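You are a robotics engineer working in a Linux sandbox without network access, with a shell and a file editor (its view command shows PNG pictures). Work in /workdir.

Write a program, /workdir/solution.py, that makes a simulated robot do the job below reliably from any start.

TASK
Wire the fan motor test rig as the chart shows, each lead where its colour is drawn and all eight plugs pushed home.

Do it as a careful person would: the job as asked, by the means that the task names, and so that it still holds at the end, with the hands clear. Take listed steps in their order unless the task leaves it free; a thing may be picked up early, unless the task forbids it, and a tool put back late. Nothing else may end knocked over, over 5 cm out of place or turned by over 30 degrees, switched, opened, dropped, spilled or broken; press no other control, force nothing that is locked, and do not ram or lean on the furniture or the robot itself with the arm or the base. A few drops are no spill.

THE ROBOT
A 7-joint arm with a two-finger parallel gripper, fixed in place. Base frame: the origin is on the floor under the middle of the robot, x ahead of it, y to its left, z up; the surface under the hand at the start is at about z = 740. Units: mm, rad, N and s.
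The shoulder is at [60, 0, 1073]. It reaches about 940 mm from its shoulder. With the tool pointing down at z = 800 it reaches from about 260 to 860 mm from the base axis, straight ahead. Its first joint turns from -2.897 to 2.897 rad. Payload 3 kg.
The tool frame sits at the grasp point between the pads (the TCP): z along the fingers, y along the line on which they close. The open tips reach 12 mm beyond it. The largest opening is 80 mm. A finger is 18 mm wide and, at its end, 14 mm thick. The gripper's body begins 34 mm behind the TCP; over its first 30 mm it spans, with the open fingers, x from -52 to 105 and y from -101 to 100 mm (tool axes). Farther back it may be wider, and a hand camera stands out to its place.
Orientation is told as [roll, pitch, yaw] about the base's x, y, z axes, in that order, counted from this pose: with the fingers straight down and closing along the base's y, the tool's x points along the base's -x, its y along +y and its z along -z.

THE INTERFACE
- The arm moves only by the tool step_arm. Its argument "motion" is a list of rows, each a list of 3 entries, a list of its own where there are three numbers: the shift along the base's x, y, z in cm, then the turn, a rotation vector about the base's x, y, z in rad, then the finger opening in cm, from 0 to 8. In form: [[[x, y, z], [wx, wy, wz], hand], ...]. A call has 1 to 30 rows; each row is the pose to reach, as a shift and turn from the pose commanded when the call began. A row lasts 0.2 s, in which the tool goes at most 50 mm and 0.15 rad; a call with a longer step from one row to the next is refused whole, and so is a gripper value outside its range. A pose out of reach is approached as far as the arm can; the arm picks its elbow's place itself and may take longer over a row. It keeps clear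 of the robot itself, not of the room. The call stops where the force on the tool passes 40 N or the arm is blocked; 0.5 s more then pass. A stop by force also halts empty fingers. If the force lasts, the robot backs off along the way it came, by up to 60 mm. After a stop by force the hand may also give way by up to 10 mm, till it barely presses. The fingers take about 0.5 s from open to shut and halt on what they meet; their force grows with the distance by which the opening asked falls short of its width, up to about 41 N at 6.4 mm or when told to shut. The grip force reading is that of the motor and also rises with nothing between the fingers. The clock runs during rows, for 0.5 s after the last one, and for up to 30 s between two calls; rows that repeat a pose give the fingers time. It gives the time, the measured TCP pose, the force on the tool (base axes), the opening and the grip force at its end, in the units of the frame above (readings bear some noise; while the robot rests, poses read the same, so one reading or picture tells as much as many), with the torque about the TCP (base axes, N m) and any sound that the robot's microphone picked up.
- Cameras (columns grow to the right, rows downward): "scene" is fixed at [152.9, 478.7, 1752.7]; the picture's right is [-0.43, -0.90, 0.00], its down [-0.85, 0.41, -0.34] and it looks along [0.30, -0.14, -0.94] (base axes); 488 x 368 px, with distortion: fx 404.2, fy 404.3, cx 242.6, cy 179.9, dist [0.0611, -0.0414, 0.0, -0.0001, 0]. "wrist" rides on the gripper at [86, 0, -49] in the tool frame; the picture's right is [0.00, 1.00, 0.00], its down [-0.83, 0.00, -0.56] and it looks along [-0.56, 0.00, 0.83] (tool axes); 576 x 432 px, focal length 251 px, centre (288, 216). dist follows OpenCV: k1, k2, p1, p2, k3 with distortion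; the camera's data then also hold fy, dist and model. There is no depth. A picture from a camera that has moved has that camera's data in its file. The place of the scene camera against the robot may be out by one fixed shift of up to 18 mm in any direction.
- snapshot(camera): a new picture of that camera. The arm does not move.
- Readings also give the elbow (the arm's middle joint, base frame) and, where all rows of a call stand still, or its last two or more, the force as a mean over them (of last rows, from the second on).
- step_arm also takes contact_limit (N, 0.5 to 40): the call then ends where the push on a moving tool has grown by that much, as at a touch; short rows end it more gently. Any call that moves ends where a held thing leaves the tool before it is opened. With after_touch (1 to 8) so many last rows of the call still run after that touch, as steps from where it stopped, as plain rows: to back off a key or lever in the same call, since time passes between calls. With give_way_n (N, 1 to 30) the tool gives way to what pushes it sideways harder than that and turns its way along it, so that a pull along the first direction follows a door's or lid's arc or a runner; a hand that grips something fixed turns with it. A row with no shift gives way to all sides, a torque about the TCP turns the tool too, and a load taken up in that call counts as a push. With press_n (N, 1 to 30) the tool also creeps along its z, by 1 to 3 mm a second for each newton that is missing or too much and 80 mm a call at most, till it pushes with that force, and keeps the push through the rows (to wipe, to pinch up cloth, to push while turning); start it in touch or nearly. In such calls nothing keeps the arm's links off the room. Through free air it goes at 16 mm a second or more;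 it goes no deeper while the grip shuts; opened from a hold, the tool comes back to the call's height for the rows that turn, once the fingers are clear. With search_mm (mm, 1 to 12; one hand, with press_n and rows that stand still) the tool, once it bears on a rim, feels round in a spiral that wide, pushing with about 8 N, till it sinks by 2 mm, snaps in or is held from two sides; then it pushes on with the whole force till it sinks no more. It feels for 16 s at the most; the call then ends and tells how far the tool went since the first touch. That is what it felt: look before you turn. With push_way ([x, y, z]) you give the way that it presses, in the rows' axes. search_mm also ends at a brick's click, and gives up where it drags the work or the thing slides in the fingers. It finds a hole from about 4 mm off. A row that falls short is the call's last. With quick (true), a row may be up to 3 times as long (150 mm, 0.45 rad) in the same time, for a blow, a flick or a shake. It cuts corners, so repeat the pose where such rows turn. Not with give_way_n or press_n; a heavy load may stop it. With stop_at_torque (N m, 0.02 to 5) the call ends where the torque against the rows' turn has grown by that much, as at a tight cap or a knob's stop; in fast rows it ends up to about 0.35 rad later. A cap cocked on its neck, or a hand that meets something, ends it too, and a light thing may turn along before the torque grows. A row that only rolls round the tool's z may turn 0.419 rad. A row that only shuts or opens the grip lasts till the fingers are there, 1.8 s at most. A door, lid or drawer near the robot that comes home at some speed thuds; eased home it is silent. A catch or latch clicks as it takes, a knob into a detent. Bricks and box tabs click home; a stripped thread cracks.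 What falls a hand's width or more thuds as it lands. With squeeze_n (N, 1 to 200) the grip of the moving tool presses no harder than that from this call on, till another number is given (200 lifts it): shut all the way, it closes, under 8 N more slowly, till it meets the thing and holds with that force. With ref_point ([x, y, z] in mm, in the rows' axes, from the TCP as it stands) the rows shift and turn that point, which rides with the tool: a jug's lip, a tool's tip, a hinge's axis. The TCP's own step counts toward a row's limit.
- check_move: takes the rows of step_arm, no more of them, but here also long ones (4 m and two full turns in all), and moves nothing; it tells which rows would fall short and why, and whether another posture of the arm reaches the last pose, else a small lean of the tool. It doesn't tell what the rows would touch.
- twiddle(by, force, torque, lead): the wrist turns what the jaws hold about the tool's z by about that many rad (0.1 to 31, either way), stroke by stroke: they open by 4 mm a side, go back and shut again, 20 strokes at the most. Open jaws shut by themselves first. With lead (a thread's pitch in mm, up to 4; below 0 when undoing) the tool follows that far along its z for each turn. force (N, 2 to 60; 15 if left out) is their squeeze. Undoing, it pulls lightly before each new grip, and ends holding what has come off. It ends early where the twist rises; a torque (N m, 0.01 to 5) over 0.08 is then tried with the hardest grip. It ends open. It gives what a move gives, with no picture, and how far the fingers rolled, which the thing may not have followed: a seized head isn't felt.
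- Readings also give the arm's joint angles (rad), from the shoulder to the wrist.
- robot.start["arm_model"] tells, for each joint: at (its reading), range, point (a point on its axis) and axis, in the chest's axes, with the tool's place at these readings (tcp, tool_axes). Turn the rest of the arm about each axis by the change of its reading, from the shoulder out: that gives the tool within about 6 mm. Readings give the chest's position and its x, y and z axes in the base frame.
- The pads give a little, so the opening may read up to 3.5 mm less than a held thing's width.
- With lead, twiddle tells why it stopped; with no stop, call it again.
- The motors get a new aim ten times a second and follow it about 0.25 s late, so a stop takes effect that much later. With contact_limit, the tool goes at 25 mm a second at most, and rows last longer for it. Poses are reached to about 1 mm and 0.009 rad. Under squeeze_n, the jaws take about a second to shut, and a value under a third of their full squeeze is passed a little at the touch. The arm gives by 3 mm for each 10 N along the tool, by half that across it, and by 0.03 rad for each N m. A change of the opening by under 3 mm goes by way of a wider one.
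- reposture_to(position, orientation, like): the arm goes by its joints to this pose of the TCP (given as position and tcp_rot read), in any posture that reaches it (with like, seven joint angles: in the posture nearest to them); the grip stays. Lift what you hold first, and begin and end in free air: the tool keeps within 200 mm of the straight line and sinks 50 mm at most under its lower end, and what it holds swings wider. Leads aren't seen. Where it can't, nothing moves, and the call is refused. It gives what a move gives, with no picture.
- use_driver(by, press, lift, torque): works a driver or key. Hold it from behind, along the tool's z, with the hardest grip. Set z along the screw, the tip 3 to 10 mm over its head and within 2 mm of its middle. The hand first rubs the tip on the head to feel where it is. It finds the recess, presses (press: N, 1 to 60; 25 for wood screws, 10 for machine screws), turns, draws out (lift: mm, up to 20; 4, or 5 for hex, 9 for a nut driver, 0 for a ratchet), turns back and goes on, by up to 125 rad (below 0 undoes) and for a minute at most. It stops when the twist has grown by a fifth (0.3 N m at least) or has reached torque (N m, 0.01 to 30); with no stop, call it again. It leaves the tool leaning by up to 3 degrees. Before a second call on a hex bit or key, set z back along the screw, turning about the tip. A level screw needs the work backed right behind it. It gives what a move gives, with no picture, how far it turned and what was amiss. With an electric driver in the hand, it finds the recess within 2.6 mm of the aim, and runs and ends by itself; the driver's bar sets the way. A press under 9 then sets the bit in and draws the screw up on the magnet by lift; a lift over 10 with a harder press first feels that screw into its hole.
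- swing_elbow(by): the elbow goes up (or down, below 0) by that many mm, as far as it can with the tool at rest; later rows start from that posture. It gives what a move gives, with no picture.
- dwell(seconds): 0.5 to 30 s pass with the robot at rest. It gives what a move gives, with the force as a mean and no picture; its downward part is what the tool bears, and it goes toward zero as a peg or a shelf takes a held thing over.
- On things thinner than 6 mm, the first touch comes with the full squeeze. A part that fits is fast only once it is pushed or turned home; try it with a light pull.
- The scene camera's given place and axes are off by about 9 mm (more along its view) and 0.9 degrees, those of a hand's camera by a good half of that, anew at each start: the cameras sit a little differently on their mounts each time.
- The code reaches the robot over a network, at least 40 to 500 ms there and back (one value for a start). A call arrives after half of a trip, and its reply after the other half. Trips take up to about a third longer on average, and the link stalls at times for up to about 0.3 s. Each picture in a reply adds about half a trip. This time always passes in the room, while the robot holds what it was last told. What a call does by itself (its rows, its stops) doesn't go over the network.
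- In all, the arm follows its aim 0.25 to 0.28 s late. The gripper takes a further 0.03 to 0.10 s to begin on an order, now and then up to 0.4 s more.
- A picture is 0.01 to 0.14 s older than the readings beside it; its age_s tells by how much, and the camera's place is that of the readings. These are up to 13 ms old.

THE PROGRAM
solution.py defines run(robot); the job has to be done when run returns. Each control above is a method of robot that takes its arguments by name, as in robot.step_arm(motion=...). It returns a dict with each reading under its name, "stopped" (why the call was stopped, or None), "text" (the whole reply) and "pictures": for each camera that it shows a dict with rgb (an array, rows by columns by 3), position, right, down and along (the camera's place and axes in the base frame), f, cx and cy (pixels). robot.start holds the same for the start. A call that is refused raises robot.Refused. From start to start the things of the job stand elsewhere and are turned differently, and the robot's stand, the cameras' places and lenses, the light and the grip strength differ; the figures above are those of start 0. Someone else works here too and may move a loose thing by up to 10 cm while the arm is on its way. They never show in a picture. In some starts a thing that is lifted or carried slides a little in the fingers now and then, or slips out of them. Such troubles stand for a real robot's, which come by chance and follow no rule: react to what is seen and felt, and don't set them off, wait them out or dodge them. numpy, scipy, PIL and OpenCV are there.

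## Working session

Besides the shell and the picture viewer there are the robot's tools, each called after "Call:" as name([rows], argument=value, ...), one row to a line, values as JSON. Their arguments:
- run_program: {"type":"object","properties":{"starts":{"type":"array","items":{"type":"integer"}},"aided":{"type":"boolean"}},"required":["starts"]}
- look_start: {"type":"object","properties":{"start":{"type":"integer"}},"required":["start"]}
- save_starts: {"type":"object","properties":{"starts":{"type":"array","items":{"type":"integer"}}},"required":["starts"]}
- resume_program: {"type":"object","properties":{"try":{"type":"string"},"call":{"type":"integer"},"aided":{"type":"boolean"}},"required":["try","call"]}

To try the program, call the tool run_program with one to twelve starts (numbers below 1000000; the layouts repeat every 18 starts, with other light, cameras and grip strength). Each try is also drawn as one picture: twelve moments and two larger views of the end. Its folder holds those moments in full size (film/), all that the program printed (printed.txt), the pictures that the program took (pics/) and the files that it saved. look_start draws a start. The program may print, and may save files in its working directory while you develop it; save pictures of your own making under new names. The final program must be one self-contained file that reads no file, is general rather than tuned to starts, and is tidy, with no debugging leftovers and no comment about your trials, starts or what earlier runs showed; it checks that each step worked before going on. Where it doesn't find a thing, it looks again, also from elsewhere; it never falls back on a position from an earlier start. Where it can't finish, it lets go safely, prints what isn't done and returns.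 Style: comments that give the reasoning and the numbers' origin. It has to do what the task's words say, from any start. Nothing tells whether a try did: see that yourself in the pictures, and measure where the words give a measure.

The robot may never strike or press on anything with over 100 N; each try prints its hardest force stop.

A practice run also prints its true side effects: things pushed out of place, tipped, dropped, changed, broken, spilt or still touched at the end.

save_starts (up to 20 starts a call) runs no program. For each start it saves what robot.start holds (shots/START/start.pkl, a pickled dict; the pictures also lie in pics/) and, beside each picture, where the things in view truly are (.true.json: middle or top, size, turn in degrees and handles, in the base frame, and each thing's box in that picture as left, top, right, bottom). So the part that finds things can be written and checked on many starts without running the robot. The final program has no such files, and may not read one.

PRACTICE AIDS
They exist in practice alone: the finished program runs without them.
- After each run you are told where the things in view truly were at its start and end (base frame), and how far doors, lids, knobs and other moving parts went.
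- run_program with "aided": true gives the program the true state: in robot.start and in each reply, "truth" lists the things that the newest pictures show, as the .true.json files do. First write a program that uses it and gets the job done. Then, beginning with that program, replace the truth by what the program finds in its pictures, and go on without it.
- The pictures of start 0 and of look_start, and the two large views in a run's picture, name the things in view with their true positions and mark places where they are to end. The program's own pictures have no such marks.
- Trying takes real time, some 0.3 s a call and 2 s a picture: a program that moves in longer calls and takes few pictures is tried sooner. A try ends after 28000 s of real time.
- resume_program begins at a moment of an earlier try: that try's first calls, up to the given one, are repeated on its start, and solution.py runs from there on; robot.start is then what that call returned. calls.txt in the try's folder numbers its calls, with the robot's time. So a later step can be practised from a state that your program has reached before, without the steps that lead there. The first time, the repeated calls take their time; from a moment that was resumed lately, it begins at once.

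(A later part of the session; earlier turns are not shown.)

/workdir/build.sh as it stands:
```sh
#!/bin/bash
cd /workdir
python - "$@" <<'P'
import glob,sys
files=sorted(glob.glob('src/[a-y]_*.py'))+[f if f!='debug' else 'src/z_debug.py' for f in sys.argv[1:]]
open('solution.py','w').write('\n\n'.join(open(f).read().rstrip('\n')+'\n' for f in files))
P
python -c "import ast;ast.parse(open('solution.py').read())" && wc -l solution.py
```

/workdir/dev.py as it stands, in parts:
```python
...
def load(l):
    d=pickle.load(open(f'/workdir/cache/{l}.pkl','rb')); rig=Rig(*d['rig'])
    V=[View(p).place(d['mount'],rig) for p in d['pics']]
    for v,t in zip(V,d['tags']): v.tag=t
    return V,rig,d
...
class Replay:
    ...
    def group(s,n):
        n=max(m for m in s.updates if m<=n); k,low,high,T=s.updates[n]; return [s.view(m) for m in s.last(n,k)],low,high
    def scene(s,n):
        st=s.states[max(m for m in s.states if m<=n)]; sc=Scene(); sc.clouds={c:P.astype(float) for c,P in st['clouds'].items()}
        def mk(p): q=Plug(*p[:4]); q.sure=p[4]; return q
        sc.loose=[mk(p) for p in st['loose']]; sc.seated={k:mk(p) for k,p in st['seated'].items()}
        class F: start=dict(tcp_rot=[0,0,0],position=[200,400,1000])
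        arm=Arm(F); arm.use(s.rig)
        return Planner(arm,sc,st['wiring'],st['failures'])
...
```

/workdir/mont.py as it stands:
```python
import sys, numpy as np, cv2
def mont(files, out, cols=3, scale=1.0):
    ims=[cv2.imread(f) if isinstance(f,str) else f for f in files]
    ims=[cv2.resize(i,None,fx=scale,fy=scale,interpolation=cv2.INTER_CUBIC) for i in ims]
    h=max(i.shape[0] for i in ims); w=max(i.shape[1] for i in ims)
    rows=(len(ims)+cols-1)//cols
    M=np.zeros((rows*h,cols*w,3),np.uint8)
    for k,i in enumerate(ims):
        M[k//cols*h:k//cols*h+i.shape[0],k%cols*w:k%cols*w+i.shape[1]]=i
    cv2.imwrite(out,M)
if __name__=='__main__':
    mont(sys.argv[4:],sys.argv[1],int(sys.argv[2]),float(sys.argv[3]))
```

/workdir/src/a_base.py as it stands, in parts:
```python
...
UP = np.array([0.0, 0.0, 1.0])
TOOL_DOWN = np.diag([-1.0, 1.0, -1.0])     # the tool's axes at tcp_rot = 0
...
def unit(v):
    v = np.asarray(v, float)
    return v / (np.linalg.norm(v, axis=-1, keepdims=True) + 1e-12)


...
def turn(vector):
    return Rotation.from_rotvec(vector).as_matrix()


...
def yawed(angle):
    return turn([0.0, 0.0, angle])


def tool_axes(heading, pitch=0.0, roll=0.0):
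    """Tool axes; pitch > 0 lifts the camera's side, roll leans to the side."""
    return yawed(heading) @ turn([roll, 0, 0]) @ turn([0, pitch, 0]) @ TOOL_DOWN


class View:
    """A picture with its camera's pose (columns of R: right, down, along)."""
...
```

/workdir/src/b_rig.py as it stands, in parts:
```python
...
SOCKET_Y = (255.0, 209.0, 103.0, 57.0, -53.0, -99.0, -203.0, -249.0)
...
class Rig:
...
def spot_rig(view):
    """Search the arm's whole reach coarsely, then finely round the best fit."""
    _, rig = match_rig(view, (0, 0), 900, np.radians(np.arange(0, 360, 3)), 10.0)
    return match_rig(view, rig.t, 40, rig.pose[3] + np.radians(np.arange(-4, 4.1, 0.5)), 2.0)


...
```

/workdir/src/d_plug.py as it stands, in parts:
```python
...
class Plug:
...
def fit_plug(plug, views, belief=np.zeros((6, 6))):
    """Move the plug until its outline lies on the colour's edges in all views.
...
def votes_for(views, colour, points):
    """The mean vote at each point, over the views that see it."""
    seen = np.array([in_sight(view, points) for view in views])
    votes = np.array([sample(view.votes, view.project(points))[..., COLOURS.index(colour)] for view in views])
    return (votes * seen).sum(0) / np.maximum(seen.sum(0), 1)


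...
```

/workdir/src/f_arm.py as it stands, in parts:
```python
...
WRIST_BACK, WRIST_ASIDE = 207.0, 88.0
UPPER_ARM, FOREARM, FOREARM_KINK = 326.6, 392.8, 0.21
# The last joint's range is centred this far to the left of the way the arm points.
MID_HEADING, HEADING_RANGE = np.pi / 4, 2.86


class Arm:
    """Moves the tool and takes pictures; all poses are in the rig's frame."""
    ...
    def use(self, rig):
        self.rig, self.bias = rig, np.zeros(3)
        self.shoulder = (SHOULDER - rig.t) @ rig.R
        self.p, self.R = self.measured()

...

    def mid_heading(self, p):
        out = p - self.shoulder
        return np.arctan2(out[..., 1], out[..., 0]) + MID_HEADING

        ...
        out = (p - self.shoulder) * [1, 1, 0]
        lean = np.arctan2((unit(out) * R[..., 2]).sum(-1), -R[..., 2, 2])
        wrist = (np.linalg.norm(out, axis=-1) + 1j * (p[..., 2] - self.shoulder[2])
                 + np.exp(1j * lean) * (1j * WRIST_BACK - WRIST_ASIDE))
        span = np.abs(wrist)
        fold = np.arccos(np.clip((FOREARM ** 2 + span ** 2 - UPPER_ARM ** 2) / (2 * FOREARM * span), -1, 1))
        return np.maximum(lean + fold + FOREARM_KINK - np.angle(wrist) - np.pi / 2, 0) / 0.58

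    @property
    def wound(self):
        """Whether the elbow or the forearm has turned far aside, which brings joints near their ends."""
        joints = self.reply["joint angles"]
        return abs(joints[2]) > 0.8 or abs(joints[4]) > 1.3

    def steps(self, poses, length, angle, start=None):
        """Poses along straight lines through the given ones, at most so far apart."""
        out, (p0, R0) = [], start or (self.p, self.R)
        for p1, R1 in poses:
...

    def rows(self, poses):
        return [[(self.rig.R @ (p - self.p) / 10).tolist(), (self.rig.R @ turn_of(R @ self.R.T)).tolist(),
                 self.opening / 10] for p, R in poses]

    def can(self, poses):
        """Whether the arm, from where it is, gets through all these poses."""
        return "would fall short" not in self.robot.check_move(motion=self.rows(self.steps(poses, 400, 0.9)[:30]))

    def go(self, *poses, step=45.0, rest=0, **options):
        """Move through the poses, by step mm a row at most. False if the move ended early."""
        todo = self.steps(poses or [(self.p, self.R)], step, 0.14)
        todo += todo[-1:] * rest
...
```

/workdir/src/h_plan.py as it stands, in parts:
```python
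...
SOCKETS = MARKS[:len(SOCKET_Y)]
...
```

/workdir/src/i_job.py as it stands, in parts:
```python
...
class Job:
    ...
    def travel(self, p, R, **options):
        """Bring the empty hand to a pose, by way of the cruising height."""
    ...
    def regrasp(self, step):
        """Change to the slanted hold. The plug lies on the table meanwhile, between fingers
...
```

View /workdir/v/a.png

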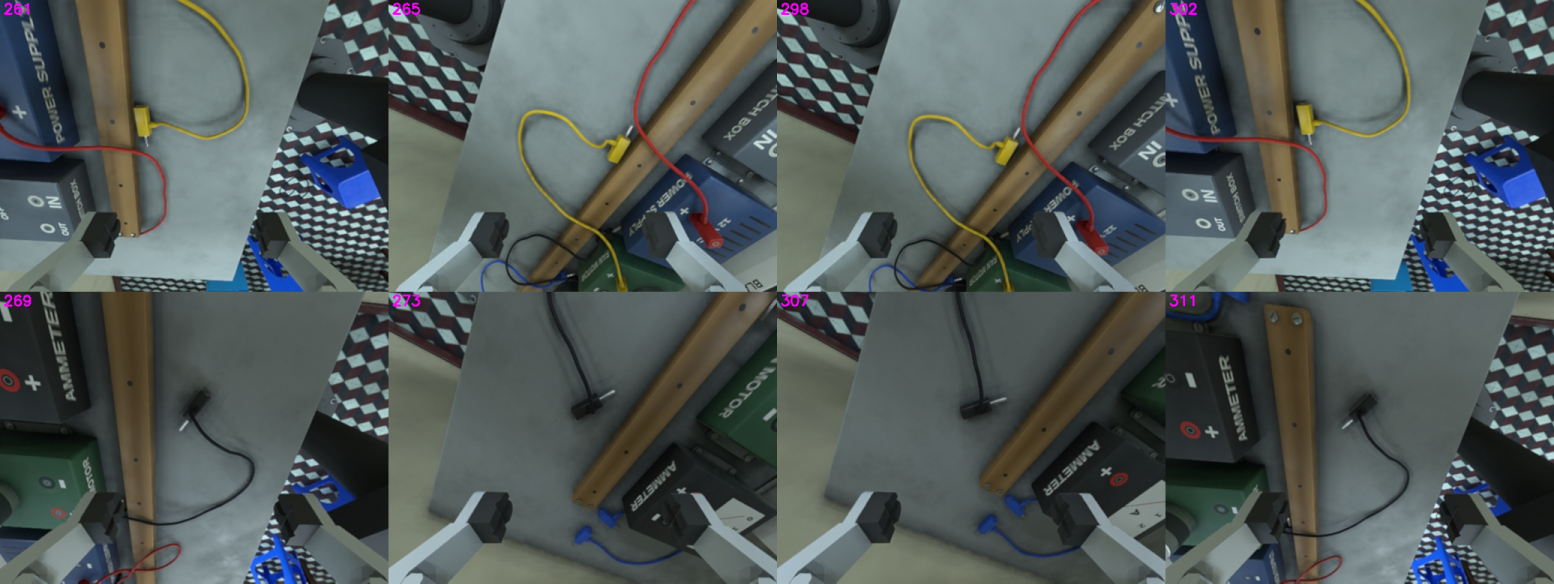

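```bash
cd /workdir; cp -r src src_old014
python - <<'E'
import re
s=open('src/f_arm.py').read()
a=s.index('    def mid_heading'); b=s.index('    @property\n    def wound')
new='''    def wrist(self, p, R):
        """With the elbow up: how far the hand is bent down from the forearm, how far to the
        left, and the distance from shoulder to wrist."""
        out = p - WRIST_BACK * R[..., 2] - self.shoulder
        ahead = unit(out * [1, 1, 0])
        forward, left = (ahead * R[..., 2]).sum(-1), np.cross(ahead, R[..., 2])[..., 2]
        lean = np.arctan2(forward, -R[..., 2, 2])
        joint = (ahead * out).sum(-1) + 1j * out[..., 2] - WRIST_ASIDE * np.exp(1j * lean) * np.sqrt(1 - left ** 2)
        span = np.abs(joint)
        fold = np.arccos(np.clip((FOREARM ** 2 + span ** 2 - UPPER_ARM ** 2) / (2 * FOREARM * span), -1, 1))
        return np.pi / 2 + np.angle(joint) - fold - FOREARM_KINK - lean, np.arcsin(left), span

    def forearm_roll(self, p, R):
        """How far the forearm has to turn over; the wrist itself bends back a little."""
        down, left, _ = self.wrist(p, R)
        return np.arctan2(left, down + BEND_BACK)

    def mid_heading(self, p, R):
        out = p - self.shoulder
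        return np.arctan2(out[..., 1], out[..., 0]) + MID_HEADING - self.forearm_roll(p, R)

    def angles(self, p, R):
        """Heading and tilt vector of poses, and the last joint's angle from mid range."""
        lean = np.cross(-UP, R[..., 2])
        tilt = unit(lean) * np.arctan2(np.linalg.norm(lean, axis=-1), -R[..., 2, 2])[..., None]
        side = Rotation.from_rotvec(-tilt).apply(np.array(R[..., 1]))
        middle = self.mid_heading(p, R)
        off = (np.arctan2(-side[..., 0], side[..., 1]) - middle + np.pi) % (2 * np.pi) - np.pi
        return middle + off, tilt, off

    def upright(self, p, R, at):
        """Axes that point straight down at another place, turned as little as the wrist allows."""
        middle = self.mid_heading(at, TOOL_DOWN)
        return tool_axes(np.clip(self.angles(p, R)[0], middle - HEADING_RANGE + 0.6, middle + HEADING_RANGE - 0.6))

    def half_rolled(self, p, R):
        """Axes on the way to these, with the hand leaning sideways. Straight forwards, it would
        run into the wrist's stop; by this way round the forearm turns over instead."""
        tilt = self.angles(p, R)[1]
        return yawed(np.copysign(0.9, self.forearm_roll(p, R))) @ turn(0.85 * unit(tilt) - tilt) @ R

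    def strain(self, p, R):
        """0 for poses that are well within reach, over 1 for those beyond it."""
        down, left, span = self.wrist(p, R)
        stretch = (span - UPPER_ARM - FOREARM + 45) / 40
        twist = (np.abs(self.angles(p, R)[2]) - HEADING_RANGE + 0.7) / 0.55
        # The forearm turns by 164 degrees at most, so the hand can't bend far straight back.
        back = np.minimum((-down - 0.15) / 0.35, (0.55 - np.abs(left)) / 0.3)
        return np.maximum(np.maximum(stretch, twist), np.maximum(back, 0))

'''
s=s[:a]+new+s[b:]
s=s.replace("MID_HEADING, HEADING_RANGE = np.pi / 4, 2.86\n","MID_HEADING, HEADING_RANGE = np.pi / 4, 2.86\nBEND_BACK = 0.35                           # of the 0.58 rad that the sixth joint has\n")
open('src/f_arm.py','w').write(s)
E
python - <<'E'
from dev import *
poses={l:list(map(float,pickle.load(open(f'cache/{l}.pkl','rb'))['rig'])) for l in range(18)}
open('exp_flip.py','w').write('''
_POSES=%r
np.set_printoptions(precision=2, suppress=True, linewidth=200)
def run(robot):
    job=Job(robot); arm=job.arm
    score, rig = max((spot_rig(View(picture)) for picture in robot.start["pictures"].values()), key=lambda found: found[0])
    arm.use(Rig(*min(_POSES.values(),key=lambda q:np.linalg.norm(np.array(q[:2])-rig.t[:2]))))
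    arm.opening=20.
    Q=lambda:np.array(arm.reply['joint angles'])[2:]
    job.travel(np.array([-150,0,180.]),tool_axes(0))
    for s,delta,h0 in ((0,-20,0),(2,-17,170),(2,17,0),(4,17,-100),(4,-17,90),(7,25,170)):
        o=SOCKETS[s]-arm.shoulder; way=np.arctan2(o[1],o[0])+np.radians(delta)
        R=tool_axes(np.pi+way,np.radians(70)); p=SOCKETS[s]+[-6,0,75]
        a=np.array([-120,max(p[1],-170),175.])
        job.travel(np.array([-150,0,150.]),tool_axes(np.radians(h0))); q0=Q()
        via=arm.half_rolled(p,R)
        W=[(a,arm.upright(a,via,a)),(a,via),(p+[-80,0,10],R),(p,R)]
        W=W[1:]
        can=arm.can(W+[(p-45*UP,R)])
        print(s,delta,h0,'roll %%.1f strain %%.1f h %%d'%%(arm.forearm_roll(p-45*UP,R),arm.strain(p-45*UP,R),np.degrees(arm.angles(p,R)[0])),'can',can,q0,end=' ')
        if can:
            print(arm.go(W[0]),Q(),arm.go(*W[1:]),Q(),end=' ')
            print(arm.go(*W[-2::-1],(a,arm.upright(a,via,a))),Q(),end='')
        print()
'''%poses)
E
./build.sh exp_flip.py
```

```text
1676 solution.py
```

Call:
run_program(starts=[10,4,6])

```text
start 10: the program ran to its end; ended at 85 s after 34 calls; force stops 0; side effects: none; picture: runs/015_start10/film.png
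truly, at the start (base frame, mm): red test lead middle [558.0, -47.0, 768.0]; red plug middle [542.0, -55.0, 771.0], turned 23.0 degrees; red plug middle [591.0, -184.0, 747.0], turned 61.0 degrees; yellow test lead middle [575.0, -251.0, 764.0]; yellow plug middle [585.0, -403.0, 747.0], turned -3.0 degrees; yellow plug middle [582.0, -128.0, 769.0], turned 82.0 degrees; blue test lead middle [496.0, -372.0, 755.0]; blue plug middle [588.0, -215.0, 766.0], turned 78.0 degrees; blue plug middle [502.0, -524.0, 747.0], turned 173.0 degrees; black test lead middle [525.0, -257.0, 763.0]; black plug middle [577.0, -336.0, 770.0], turned 74.0 degrees; black plug middle [548.0, -291.0, 770.0], turned -90.0 degrees
truly, at the end (base frame, mm): red test lead middle [558.0, -47.0, 768.0]; red plug middle [542.0, -55.0, 771.0], turned 23.0 degrees; red plug middle [591.0, -184.0, 747.0], turned 61.0 degrees; yellow test lead middle [575.0, -251.0, 764.0]; yellow plug middle [585.0, -403.0, 747.0], turned -3.0 degrees; yellow plug middle [582.0, -128.0, 769.0], turned 82.0 degrees; blue test lead middle [496.0, -372.0, 755.0]; blue plug middle [588.0, -215.0, 766.0], turned 78.0 degrees; blue plug middle [502.0, -524.0, 747.0], turned 173.0 degrees; black test lead middle [525.0, -257.0, 763.0]; black plug middle [577.0, -336.0, 770.0], turned 74.0 degrees; black plug middle [548.0, -291.0, 770.0], turned -90.0 degrees; wiring chart middle [894.0, -218.0, 890.0], turned -86.0 degrees
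0 -20 0 roll -2.6 strain 0.2 h 167 can True [-0.16  2.53  0.02  0.55 -0.4 ] True [ 0.24  2.48 -1.17  0.98 -0.72] True [ 0.13  2.39 -2.59  0.89 -0.26] True [ 0.13  2.52 -0.01  0.62 -1.85]
2 -17 170 roll -2.7 strain 0.5 h 155 can True [-0.14  2.53  0.02  0.55 -3.37] True [ 0.01  2.53 -1.26  0.89 -0.73] True [-0.04  2.38 -2.66  0.85 -0.18] True [-0.1   2.52  0.    0.62 -1.98]
2 17 0 roll 2.7 strain 0.4 h -170 can True [-0.25  2.53  0.04  0.55 -0.42] True [-0.22  2.51  1.22  0.93  0.73] True [-0.12  2.4   2.67  0.88  0.22] True [-0.1   2.52 -0.    0.61  1.48]
4 17 -100 roll 2.7 strain 0.5 h -184 can True [-0.21  2.53  0.03  0.54  1.34] True [-0.24  2.34  1.19  0.99  0.75] True [-0.11  2.25  2.65  0.81  0.27] True [-0.29  2.36  0.06  0.65  1.43]
4 -17 90 roll -2.7 strain 0.5 h 141 can True [-0.06  2.53  0.01  0.55 -1.97] True [-0.14  2.4  -1.29  0.83 -0.8 ] True [-0.13  2.25 -2.65  0.78 -0.17] True [-0.07  2.35  0.01  0.67 -2.04]
7 25 170 roll 2.3 strain 0.0 h -191 can False [ 0.04  2.53 -0.    0.55 -3.35]

start 4: the program ran to its end; ended at 82 s after 31 calls; force stops 0; side effects: none; picture: runs/015_start4/film.png
truly, at the start (base frame, mm): red test lead middle [377.0, 599.0, 763.0]; red plug middle [359.0, 681.0, 763.0], turned -161.0 degrees; red plug middle [537.0, 512.0, 753.0], turned 118.0 degrees; yellow test lead middle [345.0, 689.0, 762.0]; yellow plug middle [402.0, 638.0, 747.0], turned -110.0 degrees; yellow plug middle [327.0, 792.0, 747.0], turned -116.0 degrees; blue test lead middle [591.0, 370.0, 756.0]; blue plug middle [490.0, 555.0, 749.0], turned -128.0 degrees; blue plug middle [705.0, 223.0, 747.0], turned 73.0 degrees; black test lead middle [634.0, 293.0, 751.0]; black plug middle [605.0, 442.0, 766.0], turned -89.0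 degrees; black plug middle [756.0, 254.0, 747.0], turned 124.0 degrees
truly, at the end (base frame, mm): red test lead middle [377.0, 599.0, 763.0]; red plug middle [359.0, 681.0, 763.0], turned -161.0 degrees; red plug middle [537.0, 512.0, 753.0], turned 118.0 degrees; yellow test lead middle [345.0, 689.0, 762.0]; yellow plug middle [402.0, 638.0, 747.0], turned -110.0 degrees; yellow plug middle [327.0, 792.0, 747.0], turned -116.0 degrees; blue test lead middle [591.0, 370.0, 756.0]; blue plug middle [490.0, 555.0, 749.0], turned -128.0 degrees; blue plug middle [705.0, 223.0, 747.0], turned 73.0 degrees; black test lead middle [634.0, 293.0, 751.0]; black plug middle [605.0, 442.0, 766.0], turned -89.0 degrees; black plug middle [756.0, 254.0, 747.0], turned 124.0 degrees; wiring chart middle [712.0, 733.0, 890.0], turned -45.0 degrees
0 -20 0 roll -2.2 strain 0.4 h 180 can False [-0.18  2.05  0.11  0.71 -0.04] 
2 -17 170 roll -2.5 strain 0.6 h 172 can True [ 0.32  2.04 -0.19  0.73 -2.81] True [-0.1   1.94 -1.09  0.93 -0.97] True [-0.18  1.71 -2.55  0.54 -0.28] True [ 0.22  1.87 -0.13  0.83 -1.84]
2 17 0 roll 2.5 strain 0.6 h -153 can True [-0.18  2.04  0.1   0.72 -0.04] True [-0.02  1.96  1.18  0.92  0.96] True [0.03 1.72 2.56 0.57 0.37] True [-0.23  1.87  0.14  0.84  1.38]
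4 17 -100 roll 2.5 strain 0.6 h -165 can True [-0.37  2.04  0.22  0.73  1.63] True [-0.09  1.98  1.18  0.96  0.93] True [-0.01  1.76  2.57  0.61  0.38] True [-0.33  1.91  0.19  0.83  1.35]
4 -17 90 roll -2.5 strain 0.6 h 160 can True [ 0.2   2.04 -0.12  0.72 -1.46] True [-0.16  1.99 -1.11  0.88 -0.97] True [-0.21  1.74 -2.57  0.54 -0.26] True [ 0.15  1.92 -0.09  0.81 -1.9 ]
7 25 170 roll 2.1 strain 0.0 h -172 can False [ 0.37  2.04 -0.22  0.73 -2.79]

start 6: the program ran to its end; ended at 72 s after 31 calls; force stops 0; side effects: none; picture: runs/015_start6/film.png
truly, at the start (base frame, mm): red test lead middle [311.0, 472.0, 765.0]; red plug middle [405.0, 429.0, 766.0], turned -74.0 degrees; red plug middle [294.0, 541.0, 747.0], turned -129.0 degrees; yellow test lead middle [353.0, 361.0, 755.0]; yellow plug middle [372.0, 500.0, 766.0], turned -5.0 degrees; yellow plug middle [494.0, 342.0, 766.0], turned -48.0 degrees; blue test lead middle [601.0, 108.0, 753.0]; blue plug middle [709.0, 120.0, 748.0], turned -130.0 degrees; blue plug middle [628.0, 174.0, 770.0], turned -45.0 degrees; black test lead middle [449.0, 247.0, 755.0]; black plug middle [471.0, 303.0, 770.0], turned -45.0 degrees; black plug middle [563.0, 262.0, 767.0], turned 171.0 degrees
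truly, at the end (base frame, mm): red test lead middle [311.0, 472.0, 765.0]; red plug middle [405.0, 429.0, 766.0], turned -74.0 degrees; red plug middle [294.0, 541.0, 747.0], turned -129.0 degrees; yellow test lead middle [353.0, 361.0, 755.0]; yellow plug middle [372.0, 500.0, 766.0], turned -5.0 degrees; yellow plug middle [494.0, 342.0, 766.0], turned -48.0 degrees; blue test lead middle [601.0, 108.0, 753.0]; blue plug middle [709.0, 120.0, 748.0], turned -130.0 degrees; blue plug middle [628.0, 174.0, 770.0], turned -45.0 degrees; black test lead middle [449.0, 247.0, 755.0]; black plug middle [471.0, 303.0, 770.0], turned -45.0 degrees; black plug middle [563.0, 262.0, 767.0], turned 171.0 degrees; wiring chart middle [737.0, 519.0, 890.0], turned -39.0 degrees
0 -20 0 roll -2.6 strain 0.3 h 180 can False [-0.22  2.58  0.01  0.54 -0.07] 
2 -17 170 roll -2.7 strain 0.5 h 169 can True [-0.09  2.58  0.    0.53 -3.04] True [-0.03  2.45 -1.21  0.92 -0.74] True [-0.08  2.31 -2.66  0.81 -0.18] True [ 0.01  2.46  0.    0.64 -1.92]
2 17 0 roll 2.7 strain 0.5 h -156 can True [-0.1   2.58  0.01  0.53 -0.07] True [-0.04  2.48  1.26  0.88  0.76] True [-0.01  2.32  2.66  0.82  0.21] True [ 0.02  2.46 -0.01  0.63  1.48]
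4 17 -100 roll 2.7 strain 0.5 h -171 can True [-0.08  2.57  0.01  0.53  1.67] True [-0.17  2.44  1.22  0.94  0.74] True [-0.12  2.32  2.67  0.84  0.25] True [-0.14  2.45  0.02  0.63  1.47]
4 -17 90 roll -2.7 strain 0.5 h 154 can True [ 0.04  2.58 -0.01  0.54 -1.63] True [ 0.05  2.47 -1.27  0.89 -0.75] True [ 0.02  2.31 -2.66  0.83 -0.22] True [ 0.07  2.45 -0.    0.62 -1.98]
7 25 170 roll 2.4 strain 0.0 h -180 can False [ 0.16  2.58 -0.01  0.53 -3.04]
```

```bash
cd /workdir; ls runs/015_start6; grep -n check runs/015_start6/calls.txt | cut -c1-600 | head -8
```

```text
calls.txt
film
film.png
pics
printed.txt
solution.py
3:3 4.1 s check_move
6:6 9.9 s check_move
12:12 25.6 s check_move
18:18 40.4 s check_move
25:25 58.1 s check_move
31:31 71.8 s check_move
```

```bash
cd /workdir; python - <<'E'
s=open('src/f_arm.py').read()
a=s.index('    def rows('); b=s.index('    def can(')
s=s[:a]+'''    def rows(self, poses):
        rows, last = [], np.array([0.0, 0.0, 0.0, 1.0])
        for p, R in poses:
            # The quaternion keeps its sign, so that the vectors go on smoothly past half a turn.
            quaternion = Rotation.from_matrix(R @ self.R.T).as_quat()
            last = quaternion * np.copysign(1, quaternion @ last)
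            vector = unit(last[:3]) * 2 * np.arctan2(np.linalg.norm(last[:3]), last[3])
            rows.append([(self.rig.R @ (p - self.p) / 10).tolist(), (self.rig.R @ vector).tolist(), self.opening / 10])
        return rows

'''+s[b:]
open('src/f_arm.py','w').write(s)
s=open('exp_flip.py').read()
s=s.replace("((0,-20,0),(2,-17,170),(2,17,0),(4,17,-100),(4,-17,90),(7,25,170))","((0,-20,0),(7,25,170),(0,-25,-100),(3,-14,0))")
s=s.replace("        if can:","        if not can: print(robot.check_move(motion=arm.rows(arm.steps(W+[(p-45*UP,R)],400,.9)))['text'][:400])\n        if can:")
open('exp_flip.py','w').write(s)
E
./build.sh exp_flip.py
```

```text
1683 solution.py
```

Call:
run_program(starts=[6])

```text
start 6: the program ran to its end; ended at 75 s after 28 calls; force stops 0; side effects: none; picture: runs/016_start6/film.png
truly, at the start (base frame, mm): red test lead middle [311.0, 472.0, 765.0]; red plug middle [405.0, 429.0, 766.0], turned -74.0 degrees; red plug middle [294.0, 541.0, 747.0], turned -129.0 degrees; yellow test lead middle [353.0, 361.0, 755.0]; yellow plug middle [372.0, 500.0, 766.0], turned -5.0 degrees; yellow plug middle [494.0, 342.0, 766.0], turned -48.0 degrees; blue test lead middle [601.0, 108.0, 753.0]; blue plug middle [709.0, 120.0, 748.0], turned -130.0 degrees; blue plug middle [628.0, 174.0, 770.0], turned -45.0 degrees; black test lead middle [449.0, 247.0, 755.0]; black plug middle [471.0, 303.0, 770.0], turned -45.0 degrees; black plug middle [563.0, 262.0, 767.0], turned 171.0 degrees
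truly, at the end (base frame, mm): red test lead middle [311.0, 472.0, 765.0]; red plug middle [405.0, 429.0, 766.0], turned -74.0 degrees; red plug middle [294.0, 541.0, 747.0], turned -129.0 degrees; yellow test lead middle [353.0, 361.0, 755.0]; yellow plug middle [372.0, 500.0, 766.0], turned -5.0 degrees; yellow plug middle [494.0, 342.0, 766.0], turned -48.0 degrees; blue test lead middle [601.0, 108.0, 753.0]; blue plug middle [709.0, 120.0, 748.0], turned -130.0 degrees; blue plug middle [628.0, 174.0, 770.0], turned -45.0 degrees; black test lead middle [449.0, 247.0, 755.0]; black plug middle [471.0, 303.0, 770.0], turned -45.0 degrees; black plug middle [563.0, 262.0, 767.0], turned 171.0 degrees; wiring chart middle [737.0, 519.0, 890.0], turned -39.0 degrees
0 -20 0 roll -2.6 strain 0.3 h 180 can True [-0.22  2.58  0.01  0.53 -0.07] True [ 0.08  2.26 -1.12  1.02 -0.78] True [-0.05  2.19 -2.56  0.78 -0.25] True [ 0.22  2.3  -0.07  0.67 -1.77]
7 25 170 roll 2.4 strain 0.0 h -180 can True [ 0.05  2.59  0.    0.54 -3.04] True [-0.18  2.31  1.17  1.    0.76] True [-0.12  2.11  2.42  0.82  0.41] True [-0.23  2.33  0.05  0.67  1.44]
0 -25 -100 roll -2.4 strain 0.0 h 175 can True [-0.07  2.58  0.01  0.53  1.68] True [ 0.26  2.22 -1.09  1.11 -0.74] True [ 0.1   2.19 -2.44  0.84 -0.37] True [ 0.38  2.3  -0.1   0.67 -1.65]
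3 -14 0 roll -2.8 strain 0.7 h 168 can True [ 0.09  2.58 -0.01  0.54 -0.06] True [ 0.26  2.49 -1.29  0.9  -0.75] True [ 0.1   2.33 -2.75  0.83 -0.21] True [ 0.15  2.47 -0.01  0.63 -1.98]
```

```bash
cd /workdir
cat > t24.py <<'E'
from dev import *
# seated-plug evidence in the last survey of each run
for d in sorted(glob.glob(f'/workdir/runs/{sys.argv[1]}_*')):
    R=Replay(d); n=max(R.states); sc=R.scene(n).scene
    us=[m for m in sorted(R.updates) if R.updates[m][2][0]-R.updates[m][1][0]>300]
    o=[]
    for s,c in ((s,c) for c,ss in dict(red=[1,2],yellow=[0,4],blue=[5,6],black=[3,7]).items() for s in ss):
        ms=[m for m in us if R.updates[m][1][1]<SOCKET_Y[s]-10<R.updates[m][2][1]-20]
        m=ms[-1]; V,low,high=R.group(m); V=[v for v in V if abs(v.t[1]-SOCKET_Y[s])<200]
        T=[(np.array(t['centre'])-[*R.rig.t[:2],740])@R.rig.R for t in R.updates[m][3] or [] if t['name']==c+' plug']
        near=[t for t in T if np.linalg.norm(t[:2]-SOCKETS[s][:2])<7]
        v=votes_for(V,c,(SOCKETS[s]+np.outer(np.linspace(8,28,6),UP))[None]).mean()
        x='%s%s %.2f'%(c[:3],'*%d'%near[0][2] if near else '',v)
        if near and s in sc.seated:
            B=np.diag(np.array([.5,.5,10,.1,.1,10])**-2.)
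            p=max((fit_plug(Plug(c,sc.seated[s].centre,yawed(a)@sc.seated[s].R),V,B) for a in (0,np.pi/4)),key=lambda p:p.quality); x+='(z%.1f q%.2f)'%(p.centre[2]-69,p.quality)
        o.append(x)
    print(d[-7:],' | '.join(o))
E
python t24.py 014; python - <<'E'
import json,glob
for l in range(18):
    f=glob.glob(f'/workdir/shots/{l}/pics/*scene*.true.json')
    T=json.load(open(f[0])); T=T if isinstance(T,list) else T.get('things',T)
    print(l,[int(t['centre'][2]-740) for t in T if 'plug' in t['name']],end='; ')
E
```

```text
_start0 red*59 0.59(z0.9 q0.71) | red -0.81 | yel*59 0.87(z1.0 q0.64) | yel -0.92 | blu -1.00 | blu -0.82 | bla -0.91 | bla -0.33
_start1 red -0.99 | red*60 0.60(z0.4 q0.65) | yel*60 0.90(z1.1 q0.56) | yel -0.91 | blu -1.00 | blu -0.82 | bla -0.96 | bla -0.36
start10 red*74 0.62 | red -0.67 | yel -1.00 | yel*60 0.90(z1.1 q0.67) | blu*60 0.89(z0.7 q0.68) | blu -0.80 | bla -0.89 | bla -0.28
start13 red -1.00 | red*60 0.47(z-0.7 q0.66) | yel -1.00 | yel*60 0.85(z1.1 q0.74) | blu -1.00 | blu*60 0.82(z1.6 q0.64) | bla -0.92 | bla -0.22
start15 red -0.99 | red -0.83 | yel*59 0.88(z1.4 q0.58) | yel*59 0.85(z1.1 q0.71) | blu*59 0.84(z0.3 q0.67) | blu*59 0.74(z1.5 q0.66) | bla*59 0.40(z0.0 q0.57) | bla -0.43
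_start3 red -1.00 | red -0.84 | yel -1.00 | yel*60 0.85(z1.0 q0.73) | blu -1.00 | blu -0.86 | bla -0.94 | bla -0.32
_start5 red*60 0.69(z1.1 q0.69) | red -0.86 | yel -1.00 | yel -0.92 | blu -1.00 | blu -0.87 | bla -0.87 | bla -0.36
_start6 red -1.00 | red*59 0.61(z-0.3 q0.64) | yel -0.94 | yel*61 0.93(z2.3 q0.70) | blu*59 0.90(z-0.4 q0.68) | blu -0.83 | bla*59 0.48(z-0.6 q0.55) | bla -0.45
0 [7, 7, 8, 7, 7, 7, 7, 26]; 1 [7, 8, 7, 30, 7, 7, 9, 12]; 2 [31, 29, 30, 7, 7, 14, 8, 7]; 3 [7, 8, 33, 24, 8, 9, 13, 7]; 4 [23, 13, 7, 7, 9, 7, 26, 7]; 5 [7, 7, 7, 26, 10, 12, 7, 7]; 6 [26, 7, 26, 26, 8, 30, 30, 27]; 7 [7, 7, 26, 7, 7, 30, 7, 8]; 8 [7, 7, 26, 30, 7, 30, 7, 8]; 9 [7, 8, 26, 7, 30, 11, 9, 30]; 10 [31, 7, 7, 29, 26, 7, 30, 30]; 11 [7, 30, 7, 9, 7, 26, 7, 26]; 12 [7, 7, 7, 23, 7, 7, 30, 26]; 13 [7, 26, 9, 30, 7, 10, 14, 26]; 14 [7, 13, 30, 29, 8, 7, 30]; 15 [7, 8, 7, 28, 7, 7, 7, 7]; 16 [9, 8, 7, 7, 12, 26, 15, 7]; 17 [7, 7, 8, 26, 7, 10, 8, 22]; 
```

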